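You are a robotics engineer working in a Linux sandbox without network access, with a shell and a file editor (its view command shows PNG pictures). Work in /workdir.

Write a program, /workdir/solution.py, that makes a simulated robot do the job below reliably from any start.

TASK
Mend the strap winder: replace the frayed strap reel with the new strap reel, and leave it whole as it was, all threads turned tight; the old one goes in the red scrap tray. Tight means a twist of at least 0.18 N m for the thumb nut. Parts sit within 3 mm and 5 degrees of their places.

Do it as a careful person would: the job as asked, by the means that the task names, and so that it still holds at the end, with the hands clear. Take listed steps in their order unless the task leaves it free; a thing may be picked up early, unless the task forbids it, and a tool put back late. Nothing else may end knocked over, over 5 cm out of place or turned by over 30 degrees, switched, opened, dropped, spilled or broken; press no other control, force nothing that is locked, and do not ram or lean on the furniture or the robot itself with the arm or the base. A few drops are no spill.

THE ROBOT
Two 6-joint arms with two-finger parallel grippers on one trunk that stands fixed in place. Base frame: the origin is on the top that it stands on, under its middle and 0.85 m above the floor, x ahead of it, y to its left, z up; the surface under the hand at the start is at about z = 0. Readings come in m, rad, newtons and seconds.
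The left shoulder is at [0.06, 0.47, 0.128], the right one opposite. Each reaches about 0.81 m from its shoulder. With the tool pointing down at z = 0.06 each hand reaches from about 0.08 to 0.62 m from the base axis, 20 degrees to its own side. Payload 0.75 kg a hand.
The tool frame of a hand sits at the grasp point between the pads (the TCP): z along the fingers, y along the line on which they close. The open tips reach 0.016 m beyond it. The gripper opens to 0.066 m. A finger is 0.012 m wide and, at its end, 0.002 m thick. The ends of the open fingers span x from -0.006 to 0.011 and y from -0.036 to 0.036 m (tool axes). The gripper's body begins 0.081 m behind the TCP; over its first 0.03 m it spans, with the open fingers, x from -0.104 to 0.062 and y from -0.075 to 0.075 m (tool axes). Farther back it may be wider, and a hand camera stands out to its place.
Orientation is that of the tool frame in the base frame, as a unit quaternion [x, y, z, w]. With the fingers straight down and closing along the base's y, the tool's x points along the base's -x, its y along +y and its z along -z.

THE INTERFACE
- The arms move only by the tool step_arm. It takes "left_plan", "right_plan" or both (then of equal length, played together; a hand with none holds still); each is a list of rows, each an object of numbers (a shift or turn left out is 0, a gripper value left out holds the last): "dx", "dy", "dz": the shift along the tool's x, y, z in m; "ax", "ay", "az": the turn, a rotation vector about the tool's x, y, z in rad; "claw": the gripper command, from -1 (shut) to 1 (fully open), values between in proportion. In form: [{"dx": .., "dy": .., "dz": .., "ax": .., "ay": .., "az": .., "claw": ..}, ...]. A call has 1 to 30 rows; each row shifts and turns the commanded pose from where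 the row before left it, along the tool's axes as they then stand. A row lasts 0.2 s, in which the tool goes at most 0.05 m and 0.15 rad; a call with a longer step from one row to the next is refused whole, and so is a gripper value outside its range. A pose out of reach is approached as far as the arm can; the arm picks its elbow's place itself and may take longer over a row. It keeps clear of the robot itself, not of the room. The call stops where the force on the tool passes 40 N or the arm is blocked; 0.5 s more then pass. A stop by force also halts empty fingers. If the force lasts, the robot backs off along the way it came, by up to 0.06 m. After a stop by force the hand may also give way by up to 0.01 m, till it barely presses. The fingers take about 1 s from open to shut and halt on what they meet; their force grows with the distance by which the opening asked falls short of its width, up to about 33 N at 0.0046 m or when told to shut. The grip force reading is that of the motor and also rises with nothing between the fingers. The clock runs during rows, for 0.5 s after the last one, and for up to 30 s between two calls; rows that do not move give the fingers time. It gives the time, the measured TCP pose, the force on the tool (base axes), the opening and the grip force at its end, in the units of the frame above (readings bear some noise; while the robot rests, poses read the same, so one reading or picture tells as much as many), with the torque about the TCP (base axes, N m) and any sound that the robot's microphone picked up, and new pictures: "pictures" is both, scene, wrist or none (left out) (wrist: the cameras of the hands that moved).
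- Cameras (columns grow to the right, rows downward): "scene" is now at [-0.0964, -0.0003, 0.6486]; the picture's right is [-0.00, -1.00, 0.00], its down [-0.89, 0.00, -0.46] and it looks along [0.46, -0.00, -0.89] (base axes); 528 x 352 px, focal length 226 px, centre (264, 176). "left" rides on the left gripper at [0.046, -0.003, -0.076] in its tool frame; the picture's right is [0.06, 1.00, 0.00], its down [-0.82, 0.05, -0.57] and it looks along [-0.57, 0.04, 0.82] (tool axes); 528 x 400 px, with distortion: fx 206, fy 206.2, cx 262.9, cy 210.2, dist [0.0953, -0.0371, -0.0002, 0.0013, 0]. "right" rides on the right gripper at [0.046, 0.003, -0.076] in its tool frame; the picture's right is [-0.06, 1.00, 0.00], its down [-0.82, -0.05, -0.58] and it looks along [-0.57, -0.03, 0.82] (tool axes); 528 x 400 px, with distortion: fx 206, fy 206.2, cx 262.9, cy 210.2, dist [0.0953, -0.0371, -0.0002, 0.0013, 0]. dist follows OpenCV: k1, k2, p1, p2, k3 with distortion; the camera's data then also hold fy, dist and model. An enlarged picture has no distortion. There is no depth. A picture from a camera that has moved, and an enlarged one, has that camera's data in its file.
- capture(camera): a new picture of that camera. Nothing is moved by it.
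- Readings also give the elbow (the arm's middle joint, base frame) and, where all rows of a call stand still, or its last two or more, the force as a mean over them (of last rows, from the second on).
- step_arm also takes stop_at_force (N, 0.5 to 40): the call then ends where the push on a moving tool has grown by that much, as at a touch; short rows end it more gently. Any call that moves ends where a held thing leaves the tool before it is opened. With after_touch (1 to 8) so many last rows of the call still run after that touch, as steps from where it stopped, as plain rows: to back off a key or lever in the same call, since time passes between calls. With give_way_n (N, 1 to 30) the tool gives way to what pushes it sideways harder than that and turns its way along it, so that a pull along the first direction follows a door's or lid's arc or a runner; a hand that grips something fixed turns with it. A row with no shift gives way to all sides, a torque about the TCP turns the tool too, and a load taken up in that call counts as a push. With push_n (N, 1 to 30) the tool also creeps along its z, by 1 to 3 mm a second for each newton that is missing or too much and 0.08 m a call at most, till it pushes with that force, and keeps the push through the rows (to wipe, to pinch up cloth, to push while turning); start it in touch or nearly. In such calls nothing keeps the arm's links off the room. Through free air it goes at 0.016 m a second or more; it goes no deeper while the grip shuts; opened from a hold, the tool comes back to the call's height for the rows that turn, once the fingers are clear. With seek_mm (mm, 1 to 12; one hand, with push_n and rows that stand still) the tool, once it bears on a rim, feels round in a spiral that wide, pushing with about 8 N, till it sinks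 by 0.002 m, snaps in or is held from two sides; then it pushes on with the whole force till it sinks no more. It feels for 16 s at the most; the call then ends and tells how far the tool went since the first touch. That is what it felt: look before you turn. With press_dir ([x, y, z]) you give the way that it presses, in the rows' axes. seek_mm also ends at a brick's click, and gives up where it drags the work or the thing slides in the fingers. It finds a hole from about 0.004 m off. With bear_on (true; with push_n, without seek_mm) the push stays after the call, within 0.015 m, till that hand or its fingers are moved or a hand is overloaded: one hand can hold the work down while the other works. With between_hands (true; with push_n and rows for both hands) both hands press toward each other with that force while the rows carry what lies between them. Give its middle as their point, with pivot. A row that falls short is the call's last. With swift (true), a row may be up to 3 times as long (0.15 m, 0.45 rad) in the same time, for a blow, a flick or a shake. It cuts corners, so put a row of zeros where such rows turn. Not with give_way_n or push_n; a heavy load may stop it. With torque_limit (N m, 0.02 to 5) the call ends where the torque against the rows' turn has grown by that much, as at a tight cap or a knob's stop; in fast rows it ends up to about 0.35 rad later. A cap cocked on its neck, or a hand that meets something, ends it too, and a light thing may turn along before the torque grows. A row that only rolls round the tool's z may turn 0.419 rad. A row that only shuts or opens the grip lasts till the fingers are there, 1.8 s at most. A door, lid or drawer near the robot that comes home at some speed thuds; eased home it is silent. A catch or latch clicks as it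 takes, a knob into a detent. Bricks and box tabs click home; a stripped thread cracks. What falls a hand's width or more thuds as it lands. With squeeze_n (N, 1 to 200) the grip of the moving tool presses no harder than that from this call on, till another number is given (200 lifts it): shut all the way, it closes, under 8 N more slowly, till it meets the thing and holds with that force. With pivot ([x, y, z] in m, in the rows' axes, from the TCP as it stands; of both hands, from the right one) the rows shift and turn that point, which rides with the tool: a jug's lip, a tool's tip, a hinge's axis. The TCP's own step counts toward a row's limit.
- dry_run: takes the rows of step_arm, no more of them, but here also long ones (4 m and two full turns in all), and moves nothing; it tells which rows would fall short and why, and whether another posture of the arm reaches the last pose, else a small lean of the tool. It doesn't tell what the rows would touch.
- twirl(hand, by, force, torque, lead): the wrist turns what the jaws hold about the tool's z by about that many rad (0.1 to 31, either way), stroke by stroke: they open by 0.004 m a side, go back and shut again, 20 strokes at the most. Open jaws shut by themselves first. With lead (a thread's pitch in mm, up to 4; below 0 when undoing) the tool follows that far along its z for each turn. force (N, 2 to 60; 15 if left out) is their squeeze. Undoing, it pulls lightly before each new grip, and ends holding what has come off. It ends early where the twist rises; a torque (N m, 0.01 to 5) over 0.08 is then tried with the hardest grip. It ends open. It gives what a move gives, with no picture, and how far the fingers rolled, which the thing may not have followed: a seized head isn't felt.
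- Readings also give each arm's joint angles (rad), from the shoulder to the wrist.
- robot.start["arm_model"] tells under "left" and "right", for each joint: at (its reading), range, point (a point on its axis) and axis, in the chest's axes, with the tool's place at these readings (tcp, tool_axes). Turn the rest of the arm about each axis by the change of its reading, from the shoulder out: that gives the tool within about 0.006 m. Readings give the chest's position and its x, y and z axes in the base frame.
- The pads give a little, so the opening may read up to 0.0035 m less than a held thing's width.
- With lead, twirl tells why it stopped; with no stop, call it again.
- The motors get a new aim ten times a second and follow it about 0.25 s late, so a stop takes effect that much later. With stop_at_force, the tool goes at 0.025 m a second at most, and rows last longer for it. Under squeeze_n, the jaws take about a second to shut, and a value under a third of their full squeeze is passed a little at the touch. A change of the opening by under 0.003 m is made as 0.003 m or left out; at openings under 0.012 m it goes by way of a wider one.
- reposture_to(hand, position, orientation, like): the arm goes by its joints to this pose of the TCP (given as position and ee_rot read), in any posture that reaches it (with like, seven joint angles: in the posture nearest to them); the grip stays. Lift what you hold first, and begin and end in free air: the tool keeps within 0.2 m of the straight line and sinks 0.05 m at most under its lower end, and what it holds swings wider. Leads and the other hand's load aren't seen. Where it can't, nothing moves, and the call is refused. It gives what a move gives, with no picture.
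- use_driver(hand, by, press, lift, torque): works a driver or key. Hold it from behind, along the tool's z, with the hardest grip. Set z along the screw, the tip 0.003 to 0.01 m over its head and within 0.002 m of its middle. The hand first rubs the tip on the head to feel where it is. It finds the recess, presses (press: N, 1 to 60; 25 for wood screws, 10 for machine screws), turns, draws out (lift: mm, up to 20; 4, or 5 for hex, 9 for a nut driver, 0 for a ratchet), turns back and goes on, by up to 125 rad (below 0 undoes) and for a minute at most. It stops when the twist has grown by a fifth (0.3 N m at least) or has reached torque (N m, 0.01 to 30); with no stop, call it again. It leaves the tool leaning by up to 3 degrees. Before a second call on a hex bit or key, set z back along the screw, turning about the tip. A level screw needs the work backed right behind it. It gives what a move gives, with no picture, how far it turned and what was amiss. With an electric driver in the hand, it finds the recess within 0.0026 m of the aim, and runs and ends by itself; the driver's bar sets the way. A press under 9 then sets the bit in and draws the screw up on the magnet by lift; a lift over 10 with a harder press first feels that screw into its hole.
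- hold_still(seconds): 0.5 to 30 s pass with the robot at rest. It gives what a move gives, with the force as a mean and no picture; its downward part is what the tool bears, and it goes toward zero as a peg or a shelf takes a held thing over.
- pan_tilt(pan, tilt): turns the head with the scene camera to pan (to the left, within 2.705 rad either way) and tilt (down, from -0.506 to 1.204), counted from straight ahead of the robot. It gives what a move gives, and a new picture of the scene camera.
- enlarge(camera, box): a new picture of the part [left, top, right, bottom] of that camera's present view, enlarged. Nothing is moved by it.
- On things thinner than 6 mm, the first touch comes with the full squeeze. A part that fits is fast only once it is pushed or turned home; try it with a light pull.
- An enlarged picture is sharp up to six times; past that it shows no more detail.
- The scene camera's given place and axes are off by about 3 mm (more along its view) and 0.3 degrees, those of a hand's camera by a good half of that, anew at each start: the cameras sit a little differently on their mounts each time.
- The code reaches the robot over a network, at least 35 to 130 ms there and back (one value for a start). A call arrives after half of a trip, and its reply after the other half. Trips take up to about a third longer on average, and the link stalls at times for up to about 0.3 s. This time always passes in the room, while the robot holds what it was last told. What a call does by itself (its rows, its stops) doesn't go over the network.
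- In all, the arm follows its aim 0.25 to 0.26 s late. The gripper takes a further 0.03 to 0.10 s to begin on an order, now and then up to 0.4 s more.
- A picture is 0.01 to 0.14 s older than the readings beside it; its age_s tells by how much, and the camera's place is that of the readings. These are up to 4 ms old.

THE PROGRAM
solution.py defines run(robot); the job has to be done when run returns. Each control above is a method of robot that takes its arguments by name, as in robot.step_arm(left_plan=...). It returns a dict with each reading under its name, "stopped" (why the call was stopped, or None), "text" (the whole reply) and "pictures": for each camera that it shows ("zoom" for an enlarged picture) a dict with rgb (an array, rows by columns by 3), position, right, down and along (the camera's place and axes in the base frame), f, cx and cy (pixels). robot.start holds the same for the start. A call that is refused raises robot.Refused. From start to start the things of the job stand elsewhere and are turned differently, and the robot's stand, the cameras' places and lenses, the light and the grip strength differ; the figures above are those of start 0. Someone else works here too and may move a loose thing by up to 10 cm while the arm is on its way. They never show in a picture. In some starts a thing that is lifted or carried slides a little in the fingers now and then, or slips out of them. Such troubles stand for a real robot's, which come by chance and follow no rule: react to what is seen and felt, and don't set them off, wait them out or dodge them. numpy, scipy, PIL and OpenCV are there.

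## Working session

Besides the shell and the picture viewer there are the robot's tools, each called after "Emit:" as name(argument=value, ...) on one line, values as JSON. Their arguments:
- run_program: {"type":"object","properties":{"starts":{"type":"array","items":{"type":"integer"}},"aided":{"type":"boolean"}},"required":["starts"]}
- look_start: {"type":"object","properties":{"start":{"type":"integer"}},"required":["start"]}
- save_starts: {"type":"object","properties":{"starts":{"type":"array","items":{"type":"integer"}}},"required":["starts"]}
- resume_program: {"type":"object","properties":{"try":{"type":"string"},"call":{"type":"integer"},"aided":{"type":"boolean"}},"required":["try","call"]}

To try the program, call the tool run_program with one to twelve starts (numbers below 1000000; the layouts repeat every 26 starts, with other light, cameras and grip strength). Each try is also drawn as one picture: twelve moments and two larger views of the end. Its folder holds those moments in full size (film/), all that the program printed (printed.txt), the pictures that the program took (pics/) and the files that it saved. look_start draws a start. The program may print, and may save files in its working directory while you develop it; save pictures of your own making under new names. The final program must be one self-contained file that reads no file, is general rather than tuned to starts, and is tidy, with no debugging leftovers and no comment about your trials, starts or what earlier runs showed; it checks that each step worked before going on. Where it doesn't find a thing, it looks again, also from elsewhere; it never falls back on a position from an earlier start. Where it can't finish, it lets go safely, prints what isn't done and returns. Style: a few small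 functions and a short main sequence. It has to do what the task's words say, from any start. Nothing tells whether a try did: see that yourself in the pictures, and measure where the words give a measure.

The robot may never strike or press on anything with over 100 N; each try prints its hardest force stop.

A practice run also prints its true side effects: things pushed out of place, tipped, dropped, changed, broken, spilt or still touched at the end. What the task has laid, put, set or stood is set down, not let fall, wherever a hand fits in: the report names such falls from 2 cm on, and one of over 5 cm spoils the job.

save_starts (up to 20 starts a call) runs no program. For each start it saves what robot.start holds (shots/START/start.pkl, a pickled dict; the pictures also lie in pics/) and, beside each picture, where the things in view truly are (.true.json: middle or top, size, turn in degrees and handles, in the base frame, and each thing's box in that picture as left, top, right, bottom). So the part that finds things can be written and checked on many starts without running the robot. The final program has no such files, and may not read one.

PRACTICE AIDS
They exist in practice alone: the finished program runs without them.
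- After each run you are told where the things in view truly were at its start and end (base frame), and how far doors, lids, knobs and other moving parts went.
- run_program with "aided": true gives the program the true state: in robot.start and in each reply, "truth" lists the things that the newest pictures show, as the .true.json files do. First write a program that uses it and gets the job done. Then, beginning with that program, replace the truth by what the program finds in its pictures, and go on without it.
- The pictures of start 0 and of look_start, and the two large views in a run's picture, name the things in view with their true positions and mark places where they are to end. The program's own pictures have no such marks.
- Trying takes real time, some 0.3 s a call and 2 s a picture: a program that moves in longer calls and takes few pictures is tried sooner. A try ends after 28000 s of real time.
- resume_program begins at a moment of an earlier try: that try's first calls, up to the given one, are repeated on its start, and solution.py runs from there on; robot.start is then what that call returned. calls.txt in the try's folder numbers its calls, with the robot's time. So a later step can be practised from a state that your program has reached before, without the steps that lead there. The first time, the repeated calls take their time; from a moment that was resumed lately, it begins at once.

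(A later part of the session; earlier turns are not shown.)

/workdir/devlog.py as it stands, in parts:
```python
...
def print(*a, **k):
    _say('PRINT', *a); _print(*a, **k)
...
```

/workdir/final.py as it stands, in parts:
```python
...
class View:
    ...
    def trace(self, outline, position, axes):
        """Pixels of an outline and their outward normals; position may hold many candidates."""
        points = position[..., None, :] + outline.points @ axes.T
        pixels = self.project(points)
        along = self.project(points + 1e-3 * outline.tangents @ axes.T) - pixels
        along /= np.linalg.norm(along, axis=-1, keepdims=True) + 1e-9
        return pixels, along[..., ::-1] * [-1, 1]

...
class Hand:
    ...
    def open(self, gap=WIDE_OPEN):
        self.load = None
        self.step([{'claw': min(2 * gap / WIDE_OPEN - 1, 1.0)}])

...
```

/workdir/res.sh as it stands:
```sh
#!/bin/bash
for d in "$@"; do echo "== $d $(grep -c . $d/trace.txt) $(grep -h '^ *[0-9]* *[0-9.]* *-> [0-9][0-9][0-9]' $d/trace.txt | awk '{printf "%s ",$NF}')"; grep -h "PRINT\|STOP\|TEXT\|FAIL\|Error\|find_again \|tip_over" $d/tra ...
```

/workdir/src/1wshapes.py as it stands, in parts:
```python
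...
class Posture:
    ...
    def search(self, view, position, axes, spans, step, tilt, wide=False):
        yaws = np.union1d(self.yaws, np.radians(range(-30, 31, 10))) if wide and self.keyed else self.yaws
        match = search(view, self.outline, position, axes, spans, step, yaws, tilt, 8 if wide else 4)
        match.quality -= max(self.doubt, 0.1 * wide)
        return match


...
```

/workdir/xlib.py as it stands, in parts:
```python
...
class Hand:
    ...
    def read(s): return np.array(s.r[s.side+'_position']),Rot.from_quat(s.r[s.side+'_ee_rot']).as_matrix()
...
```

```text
truly, parts that move: stain spray trigger turns from 0 (shut) to 18 (open) degrees: -0 at the start, -0 to -0 on the way, -0 at the end; soap flaker crank turns from 0 (shut) to 360 (open) degrees: 0 at the start, 0 to 0 on the way, 0 at the end; sprayer pump handle slides from 0 (shut) to 90 (open) mm: 0 at the start, 0 to 0 on the way, 0 at the end; sprayer trigger button slides from 0 (shut) to 4 (open) mm: -0 at the start, -0 to -0 on the way, -0 at the end; flake drawer slides from 0 (shut) to 80 (open) mm: 0 at the start, 0 to 0 on the way, 0 at the end; charger lid turns from 0 (shut) to 100 (open) degrees: -0 at the start, -0 to -0 on the way, -0 at the end; first charger contact slides from 0 (shut) to 4 (open) mm: -0 at the start, -0 to -0 on the way, -0 at the end; fourth charger contact slides from 0 (shut) to 4 (open) mm: -0 at the start, -0 to -0 on the way, -0 at the end
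The winder is mended.

start 47: the program ran to its end; ended at 493 s after 283 calls; force stops 0; side effects: none; picture: runs/028_start47/film.png
truly, at the start (base frame, m): new strap reel middle [0.422, -0.182, 0.027], turned 85.0 degrees; winder cover middle [0.363, -0.03, 0.056], turned -90.0 degrees; thumb nut middle [0.363, -0.011, 0.076], turned -90.0 degrees; red scrap tray top [0.395, 0.17, 0.013], turned -90.0 degrees; stain spray trigger middle [0.503, 0.153, 0.183], turned to -0.0 degrees (shut 0.0, open 18.0); winder case middle [0.363, -0.03, 0.045], turned -90.0 degrees; winder board middle [0.333, -0.03, 0.012], turned -90.0 degrees; scrap tray middle [0.395, 0.17, 0.02], turned -90.0 degrees; stain spray middle [0.535, 0.158, 0.118], turned -170.0 degrees; rechargeable battery middle [0.498, -0.16, 0.025], turned -90.0 degrees; rechargeable battery middle [0.51, -0.13, 0.025], turned -90.0 degrees; rechargeable battery middle [0.498, -0.22, 0.025], turned -90.0 degrees; rechargeable battery middle [0.51, -0.19, 0.025], turned -90.0 degrees; grater drum middle [0.38, -0.43, 0.135], turned to 0.0 degrees (shut 0.0, open 360.0); sprayer pump handle middle [0.63, 0.02, 0.241], slid to 0.0 (shut 0.0, open 0.09); soap flaker crank middle [0.293, -0.43, 0.098], turned to 0.0 degrees (shut 0.0, open 360.0)
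truly, at the end (base frame, m): new strap reel middle [0.362, -0.012, 0.031], turned 84.0 degrees; winder cover middle [0.362, -0.031, 0.056], turned -90.0 degrees; thumb nut middle [0.362, -0.012, 0.076], turned 68.0 degrees; frayed strap reel middle [0.397, 0.17, 0.031], turned -89.0 degrees; red scrap tray top [0.395, 0.17, 0.013], turned -90.0 degrees; soap flaker crank middle [0.293, -0.43, 0.098], turned to 0.0 degrees (shut 0.0, open 360.0); grater drum middle [0.38, -0.43, 0.135], turned to 0.0 degrees (shut 0.0, open 360.0); flake drawer middle [0.371, -0.43, 0.027], slid to 0.0 (shut 0.0, open 0.08); scrubbing brush middle [0.27, 0.57, 0.019], turned -70.0 degrees; strap winder leaflet middle [0.474, 0.478, 0.133], turned -90.0 degrees; scrap tray middle [0.395, 0.17, 0.02], turned -90.0 degrees; stain spray trigger middle [0.503, 0.153, 0.183], turned to -0.0 degrees (shut 0.0, open 18.0); rechargeable battery middle [0.498, -0.22, 0.025], turned -90.0 degrees; rechargeable battery middle [0.51, -0.19, 0.025], turned -90.0 degrees; rechargeable battery middle [0.498, -0.16, 0.025], turned -90.0 degrees; winder case middle [0.362, -0.031, 0.045], turned -90.0 degrees
truly, parts that move: stain spray trigger turns from 0 (shut) to 18 (open) degrees: -0 at the start, -0 to -0 on the way, -0 at the end; grater drum turns from 0 (shut) to 360 (open) degrees: 0 at the start, 0 to 0 on the way, 0 at the end; sprayer pump handle slides from 0 (shut) to 90 (open) mm: 0 at the start, 0 to 0 on the way, 0 at the end; soap flaker crank turns from 0 (shut) to 360 (open) degrees: 0 at the start, 0 to 0 on the way, 0 at the end; sprayer trigger button slides from 0 (shut) to 4 (open) mm: -0 at the start, -0 to -0 on the way, -0 at the end; flake drawer slides from 0 (shut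) to 80 (open) mm: 0 at the start, 0 to 0 on the way, 0 at the end; charger lid turns from 0 (shut) to 100 (open) degrees: -0 at the start, -0 to -0 on the way, -0 at the end; first charger contact slides from 0 (shut) to 4 (open) mm: -0 at the start, -0 to -0 on the way, -0 at the end
The winder is mended.

start 48: the program ran to its end; ended at 490 s after 291 calls; force stops 0; side effects: none; picture: runs/028_start48/film.png
truly, at the start (base frame, m): new strap reel middle [0.396, -0.192, 0.027], turned -23.0 degrees; winder cover middle [0.363, -0.03, 0.056], turned -90.0 degrees; thumb nut middle [0.363, -0.011, 0.076], turned -90.0 degrees; red scrap tray top [0.395, 0.17, 0.013], turned -90.0 degrees; stain spray trigger middle [0.503, 0.153, 0.183], turned to -0.0 degrees (shut 0.0, open 18.0); scrap tray middle [0.395, 0.17, 0.02], turned -90.0 degrees; winder case middle [0.363, -0.03, 0.045], turned -90.0 degrees; stain spray middle [0.535, 0.158, 0.118], turned -170.0 degrees; winder board middle [0.333, -0.03, 0.012], turned -90.0 degrees; sprayer pump handle middle [0.63, 0.02, 0.241], slid to 0.0 (shut 0.0, open 0.09); rechargeable battery middle [0.498, -0.16, 0.025], turned -90.0 degrees; rechargeable battery middle [0.51, -0.13, 0.025], turned -90.0 degrees; rechargeable battery middle [0.498, -0.22, 0.025], turned -90.0 degrees; rechargeable battery middle [0.51, -0.19, 0.025], turned -90.0 degrees; soap flaker crank middle [0.293, -0.43, 0.098], turned to 0.0 degrees (shut 0.0, open 360.0); sprayer trigger button middle [0.63, -0.038, 0.21], slid to -0.0 (shut 0.0, open 0.004)
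truly, at the end (base frame, m): new strap reel middle [0.362, -0.012, 0.031], turned -22.0 degrees; winder cover middle [0.362, -0.031, 0.056], turned -90.0 degrees; thumb nut middle [0.362, -0.011, 0.076], turned 37.0 degrees; frayed strap reel middle [0.395, 0.17, 0.031], turned -90.0 degrees; red scrap tray top [0.395, 0.17, 0.013], turned -90.0 degrees; soap flaker crank middle [0.293, -0.43, 0.098], turned to 0.0 degrees (shut 0.0, open 360.0); grater drum middle [0.38, -0.43, 0.135], turned to 0.0 degrees (shut 0.0, open 360.0); flake drawer middle [0.371, -0.43, 0.027], slid to 0.0 (shut 0.0, open 0.08); scrubbing brush middle [0.27, 0.57, 0.019], turned -70.0 degrees; strap winder leaflet middle [0.474, 0.478, 0.133], turned -90.0 degrees; scrap tray middle [0.395, 0.17, 0.02], turned -90.0 degrees; stain spray trigger middle [0.503, 0.153, 0.183], turned to -0.0 degrees (shut 0.0, open 18.0); rechargeable battery middle [0.498, -0.22, 0.025], turned -90.0 degrees; rechargeable battery middle [0.51, -0.19, 0.025], turned -90.0 degrees; winder case middle [0.362, -0.03, 0.045], turned -90.0 degrees; rechargeable battery middle [0.498, -0.16, 0.025], turned -90.0 degrees
truly, parts that move: stain spray trigger turns from 0 (shut) to 18 (open) degrees: -0 at the start, -0 to -0 on the way, -0 at the end; sprayer pump handle slides from 0 (shut) to 90 (open) mm: 0 at the start, 0 to 0 on the way, 0 at the end; soap flaker crank turns from 0 (shut) to 360 (open) degrees: 0 at the start, 0 to 0 on the way, 0 at the end; sprayer trigger button slides from 0 (shut) to 4 (open) mm: -0 at the start, -0 to -0 on the way, -0 at the end; flake drawer slides from 0 (shut) to 80 (open) mm: 0 at the start, 0 to 0 on the way, 0 at the end; first charger contact slides from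 0 (shut) to 4 (open) mm: -0 at the start, -0 to -0 on the way, -0 at the end; charger lid turns from 0 (shut) to 100 (open) degrees: -0 at the start, -0 to -0 on the way, -0 at the end; fourth charger contact slides from 0 (shut) to 4 (open) mm: -0 at the start, -0 to -0 on the way, -0 at the end
Trying again: the new reel slipped out of the fingers.
The winder is mended.

start 49: the program ran to its end; ended at 452 s after 271 calls; force stops 0; side effects: none; picture: runs/028_start49/film.png
truly, at the start (base frame, m): new strap reel middle [0.406, -0.297, 0.027], turned -74.0 degrees; winder cover middle [0.363, -0.03, 0.056], turned -90.0 degrees; thumb nut middle [0.363, -0.011, 0.076], turned -90.0 degrees; red scrap tray top [0.395, 0.17, 0.013], turned -90.0 degrees; stain spray trigger middle [0.503, 0.153, 0.183], turned to -0.0 degrees (shut 0.0, open 18.0); winder case middle [0.363, -0.03, 0.045], turned -90.0 degrees; scrap tray middle [0.395, 0.17, 0.02], turned -90.0 degrees; winder board middle [0.333, -0.03, 0.012], turned -90.0 degrees; stain spray middle [0.535, 0.158, 0.118], turned -170.0 degrees; sprayer pump handle middle [0.63, 0.02, 0.241], slid to 0.0 (shut 0.0, open 0.09); rechargeable battery middle [0.498, -0.16, 0.025], turned -90.0 degrees; sprayer trigger button middle [0.63, -0.038, 0.21], slid to -0.0 (shut 0.0, open 0.004); rechargeable battery middle [0.498, -0.22, 0.025], turned -90.0 degrees; soap flaker crank middle [0.293, -0.43, 0.098], turned to 0.0 degrees (shut 0.0, open 360.0); rechargeable battery middle [0.51, -0.19, 0.025], turned -90.0 degrees; rechargeable battery middle [0.51, -0.13, 0.025], turned -90.0 degrees
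truly, at the end (base frame, m): new strap reel middle [0.363, -0.011, 0.031], turned -166.0 degrees; winder cover middle [0.362, -0.031, 0.056], turned -91.0 degrees; thumb nut middle [0.363, -0.011, 0.076], turned 24.0 degrees; frayed strap reel middle [0.395, 0.17, 0.031], turned -89.0 degrees; red scrap tray top [0.395, 0.17, 0.013], turned -90.0 degrees; soap flaker crank middle [0.293, -0.43, 0.098], turned to 0.0 degrees (shut 0.0, open 360.0); grater drum middle [0.38, -0.43, 0.135], turned to 0.0 degrees (shut 0.0, open 360.0); flake drawer middle [0.371, -0.43, 0.027], slid to 0.0 (shut 0.0, open 0.08); scrubbing brush middle [0.27, 0.57, 0.019], turned -70.0 degrees; strap winder leaflet middle [0.474, 0.478, 0.133], turned -90.0 degrees; scrap tray middle [0.395, 0.17, 0.02], turned -90.0 degrees; stain spray trigger middle [0.503, 0.153, 0.183], turned to -0.0 degrees (shut 0.0, open 18.0); rechargeable battery middle [0.498, -0.22, 0.025], turned -90.0 degrees; stain spray middle [0.535, 0.158, 0.118], turned -170.0 degrees; rechargeable battery middle [0.51, -0.19, 0.025], turned -90.0 degrees; rechargeable battery middle [0.498, -0.16, 0.025], turned -90.0 degrees
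truly, parts that move: stain spray trigger turns from 0 (shut) to 18 (open) degrees: -0 at the start, -0 to -0 on the way, -0 at the end; sprayer pump handle slides from 0 (shut) to 90 (open) mm: 0 at the start, 0 to 0 on the way, 0 at the end; sprayer trigger button slides from 0 (shut) to 4 (open) mm: -0 at the start, -0 to -0 on the way, -0 at the end; soap flaker crank turns from 0 (shut) to 360 (open) degrees: 0 at the start, 0 to 0 on the way, 0 at the end; flake drawer slides from 0 (shut) to 80 (open) mm: 0 at the start, 0 to 0 on the way, 0 at the end; charger lid turns from 0 (shut) to 100 (open) degrees: -0 at the start, -0 to -0 on the way, -0 at the end; first charger contact slides from 0 (shut) to 4 (open) mm: -0 at the start, -0 to -0 on the way, -0 at the end; fourth charger contact slides from 0 (shut) to 4 (open) mm: -0 at the start, -0 to -0 on the way, -0 at the end
The winder is mended.

start 50: the program ran to its end; ended at 649 s after 371 calls; force stops 0; side effects: none; picture: runs/028_start50/film.png
truly, at the start (base frame, m): new strap reel middle [0.254, -0.282, 0.027], turned 152.0 degrees; winder cover middle [0.313, -0.08, 0.056], turned -90.0 degrees; thumb nut middle [0.313, -0.061, 0.076], turned -90.0 degrees; red scrap tray top [0.345, 0.12, 0.013], turned -90.0 degrees; stain spray trigger middle [0.453, 0.103, 0.183], turned to -0.0 degrees (shut 0.0, open 18.0); stain spray middle [0.485, 0.108, 0.118], turned -170.0 degrees; scrap tray middle [0.345, 0.12, 0.02], turned -90.0 degrees; winder case middle [0.313, -0.08, 0.045], turned -90.0 degrees; soap flaker crank middle [0.243, -0.48, 0.098], turned to 0.0 degrees (shut 0.0, open 360.0); rechargeable battery middle [0.448, -0.27, 0.025], turned -90.0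 degrees; sprayer pump handle middle [0.58, -0.03, 0.241], slid to 0.0 (shut 0.0, open 0.09); rechargeable battery middle [0.46, -0.24, 0.025], turned -90.0 degrees; winder board middle [0.283, -0.08, 0.012], turned -90.0 degrees; rechargeable battery middle [0.448, -0.21, 0.025], turned -90.0 degrees; flake drawer middle [0.321, -0.48, 0.027], slid to 0.0 (shut 0.0, open 0.08); sprayer trigger button middle [0.58, -0.088, 0.21], slid to -0.0 (shut 0.0, open 0.004)
truly, at the end (base frame, m): new strap reel middle [0.312, -0.062, 0.031], turned 157.0 degrees; winder cover middle [0.312, -0.08, 0.056], turned -91.0 degrees; thumb nut middle [0.313, -0.062, 0.076], turned 4.0 degrees; frayed strap reel middle [0.344, 0.12, 0.031], turned -88.0 degrees; red scrap tray top [0.345, 0.12, 0.013], turned -90.0 degrees; soap flaker crank middle [0.243, -0.48, 0.098], turned to 0.0 degrees (shut 0.0, open 360.0); flake drawer middle [0.321, -0.48, 0.027], slid to 0.0 (shut 0.0, open 0.08); scrubbing brush middle [0.22, 0.52, 0.019], turned -70.0 degrees; strap winder leaflet middle [0.424, 0.428, 0.133], turned -90.0 degrees; rechargeable battery middle [0.448, -0.27, 0.025], turned -90.0 degrees; scrap tray middle [0.345, 0.12, 0.02], turned -90.0 degrees; rechargeable battery middle [0.46, -0.24, 0.025], turned -90.0 degrees; stain spray trigger middle [0.453, 0.103, 0.183], turned to -0.0 degrees (shut 0.0, open 18.0); rechargeable battery middle [0.448, -0.21, 0.025], turned -90.0 degrees; winder case middle [0.313, -0.081, 0.045], turned -91.0 degrees; winder board middle [0.283, -0.08, 0.012], turned -90.0 degrees
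truly, parts that move: stain spray trigger turns from 0 (shut) to 18 (open) degrees: -0 at the start, -0 to -0 on the way, -0 at the end; soap flaker crank turns from 0 (shut) to 360 (open) degrees: 0 at the start, 0 to 0 on the way, 0 at the end; sprayer pump handle slides from 0 (shut) to 90 (open) mm: 0 at the start, 0 to 0 on the way, 0 at the end; flake drawer slides from 0 (shut) to 80 (open) mm: 0 at the start, 0 to 0 on the way, 0 at the end; sprayer trigger button slides from 0 (shut) to 4 (open) mm: -0 at the start, -0 to -0 on the way, -0 at the end; charger lid turns from 0 (shut) to 100 (open) degrees: -0 at the start, -0 to -0 on the way, -0 at the end; fourth charger contact slides from 0 (shut) to 4 (open) mm: -0 at the start, -0 to -0 on the way, -0 at the end; first charger contact slides from 0 (shut) to 4 (open) mm: -0 at the start, -0 to -0 on the way, -0 at the end
Trying again: the cover slipped out of the fingers.
Trying again: the thumb nut slipped out of the fingers.
The winder is mended.

start 51: the program ran to its end; ended at 457 s after 265 calls; force stops 0; side effects: none; picture: runs/028_start51/film.png
truly, at the start (base frame, m): new strap reel middle [0.373, -0.182, 0.027], turned 76.0 degrees; winder cover middle [0.363, -0.03, 0.056], turned -90.0 degrees; thumb nut middle [0.363, -0.011, 0.076], turned -90.0 degrees; red scrap tray top [0.395, 0.17, 0.013], turned -90.0 degrees; stain spray trigger middle [0.503, 0.153, 0.183], turned to -0.0 degrees (shut 0.0, open 18.0); scrap tray middle [0.395, 0.17, 0.02], turned -90.0 degrees; winder case middle [0.363, -0.03, 0.045], turned -90.0 degrees; winder board middle [0.333, -0.03, 0.012], turned -90.0 degrees; stain spray middle [0.535, 0.158, 0.118], turned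 -170.0 degrees; rechargeable battery middle [0.498, -0.16, 0.025], turned -90.0 degrees; rechargeable battery middle [0.51, -0.13, 0.025], turned -90.0 degrees; rechargeable battery middle [0.51, -0.19, 0.025], turned -90.0 degrees; rechargeable battery middle [0.498, -0.22, 0.025], turned -90.0 degrees; sprayer trigger button middle [0.63, -0.038, 0.21], slid to -0.0 (shut 0.0, open 0.004); sprayer pump handle middle [0.63, 0.02, 0.241], slid to 0.0 (shut 0.0, open 0.09); soap flaker crank middle [0.293, -0.43, 0.098], turned to 0.0 degrees (shut 0.0, open 360.0)
truly, at the end (base frame, m): new strap reel middle [0.362, -0.01, 0.031], turned 69.0 degrees; winder cover middle [0.363, -0.029, 0.056], turned -90.0 degrees; thumb nut middle [0.363, -0.011, 0.076], turned 29.0 degrees; frayed strap reel middle [0.395, 0.164, 0.031], turned -90.0 degrees; red scrap tray top [0.395, 0.17, 0.013], turned -90.0 degrees; soap flaker crank middle [0.293, -0.43, 0.098], turned to 0.0 degrees (shut 0.0, open 360.0); grater drum middle [0.38, -0.43, 0.135], turned to 0.0 degrees (shut 0.0, open 360.0); flake drawer middle [0.371, -0.43, 0.027], slid to 0.0 (shut 0.0, open 0.08); scrubbing brush middle [0.27, 0.57, 0.019], turned -70.0 degrees; strap winder leaflet middle [0.474, 0.478, 0.133], turned -90.0 degrees; scrap tray middle [0.395, 0.17, 0.02], turned -90.0 degrees; stain spray trigger middle [0.503, 0.153, 0.183], turned to -0.0 degrees (shut 0.0, open 18.0); rechargeable battery middle [0.498, -0.22, 0.025], turned -90.0 degrees; rechargeable battery middle [0.51, -0.19, 0.025], turned -90.0 degrees; rechargeable battery middle [0.498, -0.16, 0.025], turned -90.0 degrees; stain spray middle [0.535, 0.158, 0.118], turned -170.0 degrees
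truly, parts that move: stain spray trigger turns from 0 (shut) to 18 (open) degrees: -0 at the start, -0 to -0 on the way, -0 at the end; sprayer trigger button slides from 0 (shut) to 4 (open) mm: -0 at the start, -0 to -0 on the way, -0 at the end; sprayer pump handle slides from 0 (shut) to 90 (open) mm: 0 at the start, 0 to 0 on the way, 0 at the end; soap flaker crank turns from 0 (shut) to 360 (open) degrees: 0 at the start, 0 to 0 on the way, 0 at the end; flake drawer slides from 0 (shut) to 80 (open) mm: 0 at the start, 0 to 0 on the way, 0 at the end; first charger contact slides from 0 (shut) to 4 (open) mm: -0 at the start, -0 to -0 on the way, -0 at the end; charger lid turns from 0 (shut) to 100 (open) degrees: -0 at the start, -0 to -0 on the way, -0 at the end; fourth charger contact slides from 0 (shut) to 4 (open) mm: -0 at the start, -0 to -0 on the way, -0 at the end
The winder is mended.
```

```bash
cd /workdir && cp -r src src_028 && N=5 ./res.sh runs/028_*
```

```text
== runs/028_start40 327 305.0 
== runs/028_start41 337 322.5 
 171 288.7 STOP stopped in row 5 (right hand): the held thing left the tool
 171 288.7 PRINT Trying again: the cover slipped out of the fingers.
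 171 288.7 find_again right cover
 176 294.6 see find_again COVER q1.00 s1.00 at [ 177.8 -113. 9.7] d [ -0.7 -0.2 -30.3] rot [ 0.7 -0.2 -0.6] true [ 171. -118. 9.] y-90.0 t0 
== runs/028_start42 339 375.0 
 186 297.4 find_again right thumb nut
 189 301.8 see find_again NUT q0.92 s1.00 at [134.4 -2.5 -10.2] d [ -3.8 -1.7 -50.2] rot [-0. 0. -9.] true [139. 1. 0.] y51.0 t0 
== runs/028_start43 323 322.5 
== runs/028_start44 376 305.0 
 228 365.8 see sight NUT q0.49 s1.00 at [350.8 -12.6 81.7] d [-10.1 -0.2 8.8] rot [-1.2 -1.1 -9.3] true [334. -38. 55.] y132.0 t0 FAIL
 228 365.8 see sight LYING_NUT q0.43 s1.00 at [347.7 -12.9 57.6] d [-13.3 -0.5 -15.3] rot [-1.6 8.1 21.1] true [334. -38. 47.] y132.0 t0 FAIL
 228 365.8 PRINT Stopped: the thumb nut could not be gripped on its stud.
 229 365.8 see sight NUT q0.48 s1.00 at [351.4 -12.6 81.6] d [-9.5 -0.2 8.7] rot [-0.6 -2.8 -8.8] true [334. -38. 55.] y132.0 t0 FAIL
 229 365.8 see sight LYING_NUT q0.44 s1.00 at [352.2 -17.1 38.5] d [ -8.7 -4.7 -34.3] rot [-2.9 12.1 24.9] true [334. -38. 47.] y132.0 t0 FAIL
== runs/028_start45 328 307.5 
== runs/028_start46 322 305.0 
== runs/028_start47 331 312.5 
== runs/028_start48 344 322.5 
 145 251.0 STOP stopped in row 8 (right hand): the held thing left the tool
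 145 251.0 PRINT Trying again: the new reel slipped out of the fingers.
 145 251.0 find_again right new reel
 150 256.2 see find_again NEW_REEL q1.00 s1.00 at [ 396.4 -199.1 10.1] d [ -0.9 -3.6 -29.9] rot [-0.9 -0.3 -0. ] true [ 393. -191. 9.] y-22.0 t0 
== runs/028_start49 319 327.5 
== runs/028_start50 449 300.0 
 75 139.0 STOP stopped in row 7 (right hand): the held thing left the tool
 75 139.0 PRINT Trying again: the cover slipped out of the fingers.
 75 139.0 find_again right cover
 78 142.1 see find_again COVER q0.98 s0.95 at [311.4 -61.1 45.3] d [-0. -0.1 5.3] rot [-0. -0. 1.1] true [312. -62. 45.] y-90.0 t0 
 222 372.9 STOP stopped in row 11 (right hand): the held thing left the tool
== runs/028_start51 313 322.5 
```

```bash
cd /workdir && n=$(grep -n "PRINT Stopped" runs/028_start44/trace.txt | head -1 | cut -d: -f1); sed -n "$((n-38)),$((n+14))p" runs/028_start44/trace.txt | sed 's/  */ /g' | cut -c1-160
```

```text
 195 315.5 see inspect NUT q0.99 s0.82 at [364.9 -10.2 118.1] d [ 2.4 -0.1 -2.7] rot [-0.2 -0.7 2.2] true [366. -9. 118.] y32.0 t1 
 196 316.9 mv r [362.6 -11.7 132.9] err [-1. 0.8 -6.5] [-0.2 0.3 0.1] F [6. 7.1 1.6] gap 0.0328
 197 318.7 mv r [362.6 -11.7 114.4] err [-0.4 -0.4 0.7] [-0.2 -0.2 0. ] F [5.9 8.3 0.7] gap 0.0328
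 198 320.1 mv r [362.6 -11.7 108.9] err [-0.1 0.5 3. ] [ 0. -0.4 0.1] F [4.1 6.1 0.9] gap 0.0328
 199 320.1 see inspect NUT q0.96 s0.82 at [361.1 -11.8 89.5] d [0.1 0.1 0. ] rot [-0.4 -0. 2.4] true [362. -11. 90.] y32.0 t0 
 199 320.1 see align CLOSED_CASE q1.00 s0.61 at [361.5 -12.3 9.3] d [0.5 0.1 0.3] rot [0.3 0. 0.1] true [363. -12. 9.] y-90.0 t0 
 200 321.4 mv r [362.3 -11.6 111.6] err [-0.1 -1.2 -1. ] [-0.6 0.1 -0. ] F [5.6 5.8 0.5] gap 0.0328
 201 322.4 mv r [362.3 -11.7 110.6] err [-0.3 0.7 -0.8] [ 0.3 -0.1 -0.1] F [2.2 3.5 0. ] gap 0.0328
 202 323.4 mv r [362.3 -11.6 109.8] err [-1.2 -1.8 0.5] [-0.6 0.2 0.1] F [ 0. -0.6 -0.5] gap 0.0328
 203 326.4 touch r (0.0,) at [362.2 -11.8 96.3] load [360.9 -12.5 74. ] F [3.1 4.1 3. ]
 203 326.4 let_go right
 204 327.4 run_down 
 205 330.0 roll -3.78 went -3.77 Mz -0.09 at [361.9 -12.3 94.4] F [-0.3 0.4 -1.3] gap 0.0527
 206 331.0 mv r [359.4 -13.6 94.4] err [ 1.2 0. -6.6] [-0.1 0.3 0.3] F [ 4.5 7.3 -0.9] gap 0.0527
 207 332.2 mv r [358.9 -13.9 95. ] err [-0.9 -0.5 -0.2] [-0.1 -0.3 0.1] F [5.3 6.3 0.5] gap 0.0527
 208 334.4 shut 0.0335 7.6 Mz -0.01 at [356.8 -14.4 96.6]
 209 337.7 roll 5.7 went 5.684 Mz 0.02 at [353.2 -9.8 101.2] F [-1.3 -1.6 -1.7] gap 0.0328
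 211 339.9 mv r [360.1 -14.8 93.9] err [-2.5 3.4 7.4] [ 0.8 -0.3 -0.6] F [2.1 4.2 1.1] gap 0.0509
 212 341.1 mv r [360.1 -14.8 93.9] err [-5.3 3.4 -1.2] [0.7 0. 0.5] F [-0.8 5.2 3.5] gap 0.0515
 213 342.0 mv r [359.3 -14.3 92.6] err [-4.1 2.7 -0.1] [-0.1 -0.2 0.5] F [0.8 8. 3.3] gap 0.0515
 214 343.0 mv r [359.4 -14.3 92.5] err [-4. 2.8 0. ] [-0. -0. 0.5] F [-2.3 4. 1.5] gap 0.0515
 215 344.0 mv r [359.4 -14.3 92.5] err [-3.6 2.6 0.1] [0.2 0.1 0.4] F [-0.4 8.5 3.4] gap 0.0517
 216 347.5 roll -5.665 went -5.662 Mz -0.08 at [376.7 -26.8 95.1] F [2.5 1.5 0.9] gap 0.0508
 217 348.5 mv r [361.6 -15.8 95.1] err [ 17. -11.5 -0.6] [-0.2 -0.5 -1.1] F [-1. -0.5 0.3] gap 0.0508
 218 349.5 mv r [361.8 -15.8 94.5] err [ 0.8 -0.1 0.1] [-0. -0.2 -0.2] F [1.8 2.3 1. ] gap 0.0508
 219 350.5 mv r [358.9 -13.8 93.9] err [-0.7 -1.7 0.1] [-0.4 0.4 -0.2] F [-4.3 -6.1 -0.9] gap 0.0508
 220 351.4 mv r [358.8 -14.1 93.9] err [ 0.7 1.7 -0.1] [ 0.7 -0.4 0. ] F [-0.3 -1. 0. ] gap 0.0508
 221 355.0 shut 0.0068 20.3 Mz 0.01 at [360.5 -12.1 93.4]
 222 356.4 calibrate right
 223 357.9 mv r [361. -12.4 137. ] err [-0.3 -1.3 1. ] [0.1 0.3 0.1] F [-4.3 -7. -2.4] gap 0.0661
 224 364.6 mv r [351. -12.4 160. ] err [ 2.7 0.5 -3.9] [-0.3 0. 0.1] F [-0.7 -0.9 -0.5] gap 0.0661
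 225 364.6 see align CLOSED_CASE q0.98 s0.89 at [361. -14.4 9.1] d [ 0.1 -2. 0.1] rot [-0.3 -0.3 -0.1] true [363. -12. 9.] y-90.0 t0 
 226 365.8 mv r [361. -12.4 137. ] err [-0.9 -1.8 -1. ] [-0.4 0.2 -0.4] F [4.2 8.6 1. ] gap 0.0661
 227 365.8 see align CLOSED_CASE q0.99 s0.78 at [360.9 -11.8 9.3] d [-0. 0.6 0.3] rot [0.3 0.2 0. ] true [363. -12. 9.] y-90.0 t0 
 228 365.8 see align CLOSED_CASE q0.99 s0.78 at [360.9 -12.4 8.9] d [-0. 0. -0.1] rot [-0.1 0. -0. ] true [363. -12. 9.] y-90.0 t0 
 228 365.8 see sight OVERTURNED_NUT q0.32 s1.00 at [356.5 -12.6 40.2] d [ -4.4 -0.2 -32.7] rot [-0.2 16.2 -3.6] true [334. -38. 55.] y132.0 t0 FAIL
 228 365.8 see sight NUT q0.49 s1.00 at [350.8 -12.6 81.7] d [-10.1 -0.2 8.8] rot [-1.2 -1.1 -9.3] true [334. -38. 55.] y132.0 t0 FAIL
 228 365.8 see sight LYING_NUT q0.43 s1.00 at [347.7 -12.9 57.6] d [-13.3 -0.5 -15.3] rot [-1.6 8.1 21.1] true [334. -38. 47.] y132.0 t0 FAIL
 228 365.8 PRINT Stopped: the thumb nut could not be gripped on its stud.
 229 365.8 see align CLOSED_CASE q0.96 s0.78 at [361. -12.4 8.9] d [ 0. -0. -0.1] rot [-0.1 -0. -0.1] true [363. -12. 9.] y-90.0 t0 
 229 365.8 see sight OVERTURNED_NUT q0.30 s1.00 at [356.1 -12.4 43.1] d [ -4.8 0. -29.8] rot [ 0.4 14.9 -2.3] true [334. -38. 55.] y132.0 t0 FAIL
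 229 365.8 see sight NUT q0.48 s1.00 at [351.4 -12.6 81.6] d [-9.5 -0.2 8.7] rot [-0.6 -2.8 -8.8] true [334. -38. 55.] y132.0 t0 FAIL
 229 365.8 see sight LYING_NUT q0.44 s1.00 at [352.2 -17.1 38.5] d [ -8.7 -4.7 -34.3] rot [-2.9 12.1 24.9] true [334. -38. 47.] y132.0 t0 FAIL
 229 365.8 pick right thumb nut
 230 368.7 mv r [361. -12.4 137. ] err [-1.2 0.7 1.7] [ 0.4 -0.1 0.1] F [-4.2 -3.9 -2. ] gap 0.0661
 231 368.7 see align CLOSED_CASE q0.94 s0.81 at [360.7 -12.3 9.2] d [-0.2 0.1 0.2] rot [-0.1 0.2 0. ] true [363. -12. 9.] y-90.0 t0 
 231 368.7 see sight OVERTURNED_NUT q0.56 s1.00 at [333.2 -40.5 57.9] d [-27.7 -28.1 -15. ] rot [ -5.3 -5.8 -17.2] true [334. -38. 55.] y132.0 t0 FAIL
 231 368.7 see sight NUT q0.82 s1.00 at [332.5 -39.2 55.3] d [-28.4 -26.8 -17.5] rot [ -0.1 -1.5 -17.4] true [334. -38. 55.] y132.0 t0 
 233 372.4 mv r [335. -39.2 100.3] err [ 1.4 0.6 -0.3] [0.3 0.2 0.1] F [4.5 5.5 0.5] gap 0.0547
 234 372.4 see sight OVERTURNED_NUT q0.61 s1.00 at [332.2 -38.3 58.3] d [-0.3 0.9 3. ] rot [-0.1 -3.1 -0.2] true [334. -38. 55.] y132.0 t0 FAIL
 234 372.4 see sight NUT q0.91 s1.00 at [332.4 -38.3 54.4] d [-0.1 0.9 -0.9] rot [ 0.1 -0.1 -0.2] true [334. -38. 55.] y132.0 t0 
 235 374.6 mv r [334.9 -38.3 75.4] err [-0.4 -0.4 1.3] [ 0. -0.5 0.1] F [0.9 0.7 1.5] gap 0.0547
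 236 375.8 shut 0.032 28.6 Mz 0.04 at [334.4 -39. 76.5]
```

```bash
cd /workdir && cat > st3.py <<'EOF'
import re,glob,sys,numpy as np
np.set_printoptions(precision=1,suppress=True,linewidth=200)
vec=lambda l:np.array([float(x) for x in re.search(r' at \[([^\]]*)\]',l).group(1).split()])
for f in sorted(sum([glob.glob(f'runs/{a}*/trace.txt') for a in sys.argv[1:]],[])):
    L=open(f).read().split('\n'); 
    for i0 in [i for i,l in enumerate(L) if 'run_down' in l]:
        out=[]; tot=0; last=None
        for l in L[i0:]:
            if 'tighten' in l and 'fit' not in l or 'PRINT' in l: break
            if ' shut ' in l: last=vec(l)
            elif ' roll ' in l and last is not None:
                tot+=float(re.search(r'went (\S+)',l).group(1)); d=vec(l)-last; last=None; out.append('%.0f/%+.0f'%(np.hypot(*d[:2]),d[2]))
        print(f[5:-10],'%.1f'%tot,*out)
EOF
python3 st3.py 021 024 028
```

```text
021_start30 37.9 1/+1 2/-1 1/-1 1/-1 1/-0 9/-0 9/-0 6/-0 2/-0
021_start32 37.9 1/-1 0/-1 0/-0 1/-1 3/+0 2/-1 4/-1 2/+0 1/+1
021_start34 37.6 1/+0 1/-1 2/-0 1/-0 3/+0 5/+1 2/+0 6/-0 2/+0
021_start37 45.5 1/-0 5/+0 2/-1 2/+1 3/+2 10/+0 7/+4 5/+1 6/+1 6/+1 7/-1
021_start37 45.5 4/+0 3/+1 3/+3 4/+2 2/+3 8/-0 8/+0 7/+0 9/-0 6/-0 8/+5
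021_start39 38.7 3/+2 2/+0 2/-1 2/-1 1/-0 5/-1 5/-1 7/-1 3/-0
024_start29 37.7 1/-1 2/-0 1/-1 2/-1 2/-0 3/+0 3/+0 5/-0 1/+1
024_start31 43.0 1/+3 1/+1 1/+0 1/-0 3/-0 5/-1 8/-1 5/-0 3/-0 5/-0 1/+0
024_start36 39.8 1/-0 2/+1 1/-0 0/-1 2/-1 5/-0 5/-1 4/-1 1/-1
024_start37 43.3 5/+2 2/-2 0/-1 1/-1 1/-0 0/-0 1/-1 2/-0 1/-0 2/+0 1/+0
028_start40 38.6 1/-1 1/+0 1/+0 1/-1 1/-0 4/-1 7/+0 5/+1 4/-0
028_start41 38.3 1/+1 3/+1 2/+1 2/-0 2/+1 7/-0 4/-0 2/-1 1/-0
028_start42 43.1 1/+5 2/-1 2/-1 1/-1 2/-0 4/-1 5/-0 5/-0 4/-0 6/-0 0/+0
028_start43 37.6 2/+2 4/-0 2/+0 1/-0 2/-1 4/-1 6/+0 4/-0 2/+0
028_start44 5.7 6/+5
028_start44 37.6 1/+1 1/+0 2/-0 2/+1 2/+2 0/-1 3/-1 1/-0 1/-0
028_start45 37.5 4/-0 2/+1 1/-1 2/-1 2/-1 2/+0 1/-0 4/-0 1/+0
028_start46 37.7 3/+1 1/-1 2/+0 3/+0 2/-0 5/-0 3/-1 2/+1 1/-0
028_start47 43.3 2/+3 2/-0 2/+1 1/+0 1/-1 5/-1 1/-0 1/-1 1/-1 2/-0 0/+0
028_start48 37.7 3/+0 1/+1 1/-1 2/-1 2/-1 4/-1 4/-1 5/-0 1/-0
028_start49 37.3 1/+1 1/-1 1/+1 3/+0 1/-1 4/-1 2/-0 4/+0 0/+0
028_start50 37.7 1/-1 3/+0 2/+1 2/+0 1/-0 7/-1 8/+0 6/-0 1/+0
028_start51 37.8 0/-1 2/-0 0/-1 1/-1 1/-1 5/+0 4/-0 4/-0 1/-0
```

```bash
cd /workdir && grep -n "find_again" -B9 -A3 runs/028_start42/trace.txt | sed 's/  */ /g' | cut -c1-170 | head -24; echo; n=$(grep -n "PRINT Trying again: the thumb" runs/028_start50/trace.txt | head -1 | cut -d: -f1); sed -n "$((n-5)),$((n+130))p" runs/028_start50/trace.txt | grep -v " mv \|carry\|lower\|let_go\|->" | sed 's/  */ /g' | cut -c1-170 | head -50
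```

```text
226- 182 292.8 mv r [366.3 -14.6 97.2] err [-0.3 -1.6 -5.7] [-0.6 0.5 0.1] F [-0.2 -1. -2. ] gap 0.0629
227- 183 292.8 see sight COVER q0.97 s0.74 at [363.4 -14.4 44.6] d [-0.4 0.1 -0.1] rot [0.1 0.2 0.1] true [363. -11. 45.] y-89.0 t0 
228- 183 292.8 fit_and_tighten_nut 
229- 183 292.8 pick right thumb nut
230- 184 294.6 mv r [366. -16.2 137. ] err [0.7 0.7 1.1] [ 0.2 -0.2 0.2] F [-1.6 -3.5 -0.8] gap 0.0629
231- 185 297.4 mv r [138.2 -0.8 137. ] err [-1.2 -1.4 1.4] [-0.1 -0.7 0.1] F [0.4 5.1 0.1] gap 0.0629
232- 186 297.4 see sight OVERTURNED_NUT q0.52 s1.00 at [136.5 -2.7 -1.4] d [-1.7 -1.9 -0.2] rot [ -0.5 -6.1 -10.9] true [139. 1. 0.] y51.0 t0 FAIL
233- 186 297.4 see sight NUT q0.75 s1.00 at [136.4 -2.9 0. ] d [-1.8 -2.1 1.2] rot [ -0.7 -10.8 -11.7] true [139. 1. 0.] y51.0 t0 
234- 186 297.4 see sight LYING_NUT q0.79 s1.00 at [141.6 -6.1 71.1] d [ 3.4 -5.3 72.2] rot [ -0.1 -17.3 -0.8] true [139. 1. -8.] y51.0 t0 
235: 186 297.4 find_again right thumb nut
236- 188 301.8 mv r [138.2 -0.8 200. ] err [ 0.8 -0.3 0.6] [-0. -0.2 -0.1] F [ 0.6 -1.5 -2.7] gap 0.0661
237: 189 301.8 see find_again OVERTURNED_NUT q0.61 s1.00 at [133.9 -2.5 -5.2] d [ -4.3 -1.7 -45.2] rot [ 0. -0. -9.1] true [139. 1. 0.] y51.0 t0 FAIL
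238: 189 301.8 see find_again NUT q0.92 s1.00 at [134.4 -2.5 -10.2] d [ -3.8 -1.7 -50.2] rot [-0. 0. -9.] true [139. 1. 0.] y51.0 t0 
239- 190 304.0 mv r [134.4 -2.5 137. ] err [0.4 1. 2.2] [ 0.2 0.2 -0.2] F [0.5 4.5 0. ] gap 0.0661
240- 191 304.0 see sight OVERTURNED_NUT q0.53 s1.00 at [117. -4.3 -19.6] d [-17.3 -1.8 -9.4] rot [ 0.3 -0.3 0.2] true [139. 1. 0.] y51.0 t0 FAIL
241- 191 304.0 see sight NUT q0.76 s1.00 at [132.6 -2.2 1.9] d [-1.8 0.3 12.1] rot [-0.6 0.6 -1.9] true [139. 1. 0.] y51.0 t0 

 221 370.2 touch r (0.0,) at [311.7 -60.2 101.9] load [310.5 -60.1 79.9] F [-0.3 -1.4 6.8]
 222 372.9 STOP stopped in row 11 (right hand): the held thing left the tool; the commanded pose is now the measured one
 222 372.9 PRINT Trying again: the thumb nut slipped out of the fingers.
 222 372.9 pick right thumb nut
 222 372.9 find_again right thumb nut
 226 377.6 see find_again OVERTURNED_NUT q0.89 s1.00 at [265.3 -61.9 56.9] d [-45.3 -1.6 16.9] rot [-0. 0. -4.9] true [266. -62. 55.] y144.0 t180 
 228 379.8 see sight OVERTURNED_NUT q0.97 s1.00 at [264.7 -61.1 55. ] d [-0.6 0.8 -1.9] rot [ 0.1 -0.2 -0.2] true [266. -62. 55.] y144.0 t180 
 231 382.9 see sight OVERTURNED_NUT q0.96 s1.00 at [265.1 -60.6 54.7] d [ 0.4 0.6 -0.3] rot [ 0.3 -0.1 -0.4] true [266. -62. 55.] y144.0 t180 
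 233 386.3 shut 0.0326 32.9 Mz 0.02 at [266.6 -60.8 74.2]
 233 386.3 tip_over right
 236 390.9 see inspect OVERTURNED_NUT q0.95 s0.86 at [ 228.1 -247.9 122. ] d [-0.1 -0.7 -0.1] rot [-0.6 0.8 -7.2] true [ 230. -251. 124.] y112.0 t180 
 236 390.9 set_down right [ 231.6 -250. 9. ] 
 241 401.7 touch r (0.0,) at [ 231.3 -250.1 26.7] load [ 230.2 -249.7 7.1] F [-1.6 -0.8 8.8]
 246 409.3 see sight OVERTURNED_NUT q0.90 s1.00 at [ 234.8 -246.2 10.5] d [4.6 3.5 3.4] rot [ 0.7 -1.4 -6.4] true [ 231. -252. 9.] y113.0 t180 
 248 412.5 shut 0.0326 32.9 Mz -0.01 at [ 241.9 -249.5 28.5]
 248 412.5 set_down right [ 239.1 -254.6 24.5] 
 254 425.2 touch r (0.0,) at [ 224.1 -245. 32.1] load [ 237.6 -254.4 21.3] F [-0.7 1. 3.2]
 256 427.9 pick right thumb nut
 259 432.9 see sight OVERTURNED_NUT q0.50 s1.00 at [ 235.4 -241.1 2.8] d [ 3.8 8.9 -6.2] rot [-5.8 -6.5 8.9] true [ 227. -244. 17.] y61.0 t90 FAIL
 259 432.9 see sight NUT q0.55 s1.00 at [ 235.5 -241.2 0.4] d [ 3.9 8.8 -8.6] rot [ 6.3 -3. 7.9] true [ 227. -244. 17.] y61.0 t90 FAIL
 259 432.9 see sight LYING_NUT q0.90 s1.00 at [ 228.1 -242.4 6.5] d [-3.4 7.6 -2.5] rot [-1. -1.3 1.3] true [ 227. -244. 9.] y61.0 t90 
 262 438.3 see sight OVERTURNED_NUT q0.46 s1.00 at [ 234.9 -251.1 -2. ] d [ 6.8 -8.7 -8.6] rot [-5.6 3.2 -0.1] true [ 227. -244. 17.] y61.0 t90 FAIL
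 262 438.3 see sight NUT q0.52 s1.00 at [ 230.9 -250.1 -7.8] d [ 2.7 -7.7 -14.3] rot [ 6.8 14. 9.5] true [ 227. -244. 17.] y61.0 t90 FAIL
 262 438.3 see sight LYING_NUT q0.89 s1.00 at [ 228.8 -242.8 7.5] d [ 0.7 -0.4 1. ] rot [-0.9 -1.5 -0.6] true [ 227. -244. 9.] y61.0 t90 
 264 442.1 shut 0.0326 33.0 Mz 0.05 at [ 231.7 -246.3 34.3]
 264 442.1 tip_over right
 267 445.9 see inspect LYING_NUT q0.91 s0.74 at [ 231.6 -251.4 110. ] d [-0.2 -2.1 -0.9] rot [-0.5 -0.8 -1.2] true [ 231. -253. 112.] y58.0 t90 
 267 445.9 set_down right [ 231.6 -250. 9. ] 
 273 458.0 touch r (0.0,) at [ 235.7 -252.1 34.1] load [ 232.4 -250.3 6.5] F [0.8 2.2 5.5]
 278 464.7 see sight OVERTURNED_NUT q0.48 s1.00 at [ 240.7 -246.1 17.4] d [ 8.3 4.2 10.9] rot [-0.8 0.1 16.2] true [ 232. -249. 17.] y60.0 t90 FAIL
 278 464.7 see sight NUT q0.50 s1.00 at [ 240.8 -246.1 14.9] d [8.4 4.2 8.4] rot [ -0.3 -0.1 -13.6] true [ 232. -249. 17.] y60.0 t90 FAIL
 278 464.7 see sight LYING_NUT q0.92 s1.00 at [ 235.6 -243.8 7.2] d [3.2 6.5 0.7] rot [1. 1.4 0.9] true [ 232. -249. 9.] y60.0 t90 
 280 468.5 shut 0.032 33.4 Mz 0.1 at [ 240.3 -248.1 32.3]
 280 468.5 set_down right [ 245. -258.2 23.3] 
 286 481.7 touch r (0.0,) at [ 224.3 -247.3 22.9] load [ 244.9 -258.7 12.1] F [-4.4 0.2 8.7]
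 288 484.6 pick right thumb nut
 291 488.8 see sight OVERTURNED_NUT q0.59 s1.00 at [ 225.2 -238.9 12.2] d [-6.3 11.1 3.2] rot [ -0. -0.2 -12.2] true [ 227. -243. 9.] y16.0 t0 FAIL
 291 488.8 see sight NUT q0.90 s1.00 at [ 225.3 -238.9 8.7] d [-6.2 11.1 -0.3] rot [ 0.2 -0. -12.3] true [ 227. -243. 9.] y16.0 t0 
 294 492.5 see sight OVERTURNED_NUT q0.56 s1.00 at [ 226.3 -240.1 12.4] d [ 1. -1.2 3.7] rot [-0.8 -3.8 -1. ] true [ 227. -243. 9.] y16.0 t0 FAIL
 294 492.5 see sight NUT q0.87 s1.00 at [ 226.7 -240.1 8.4] d [ 1.3 -1.2 -0.2] rot [ 0. -1.2 -1. ] true [ 227. -243. 9.] y16.0 t0 
 296 496.1 shut 0.0318 33.0 Mz -0.03 at [ 228. -241. 29.2]
 296 496.1 slip_over_stud right
 299 501.2 see inspect NUT q0.99 s0.75 at [314.1 -63.6 113.3] d [ 0.8 -1.4 -0.2] rot [-1.1 -0.7 14.6] true [314. -64. 113.] y15.0 t1 
 303 506.1 see inspect NUT q1.00 s0.77 at [311.9 -59.9 84.7] d [-0. 0.2 -0.7] rot [ 0.2 0.2 14.5] true [312. -61. 85.] y15.0 t2 
 303 506.1 see align CLOSED_CASE q1.00 s0.62 at [312. -59.9 9.1] d [0.2 0.1 0.1] rot [-0.1 -0.1 -0. ] true [312. -62. 9.] y-90.0 t0 
 304 509.6 touch r (0.0,) at [313.2 -60.5 95.7] load [312.4 -60.1 74. ] F [1. 0.4 7. ]
 305 510.7 run_down 
 306 513.4 roll -3.838 went -3.833 Mz -0.07 at [312.9 -60.9 91. ] F [0.5 2. 0.9] gap 0.0529
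 312 520.9 shut 0.0334 8.5 Mz 0.08 at [310.5 -61.6 94.2]
 313 524.4 roll 5.7 went 5.693 Mz 0.06 at [311.6 -61. 93.3] F [-1.5 -1.5 -0.8] gap 0.0332
```

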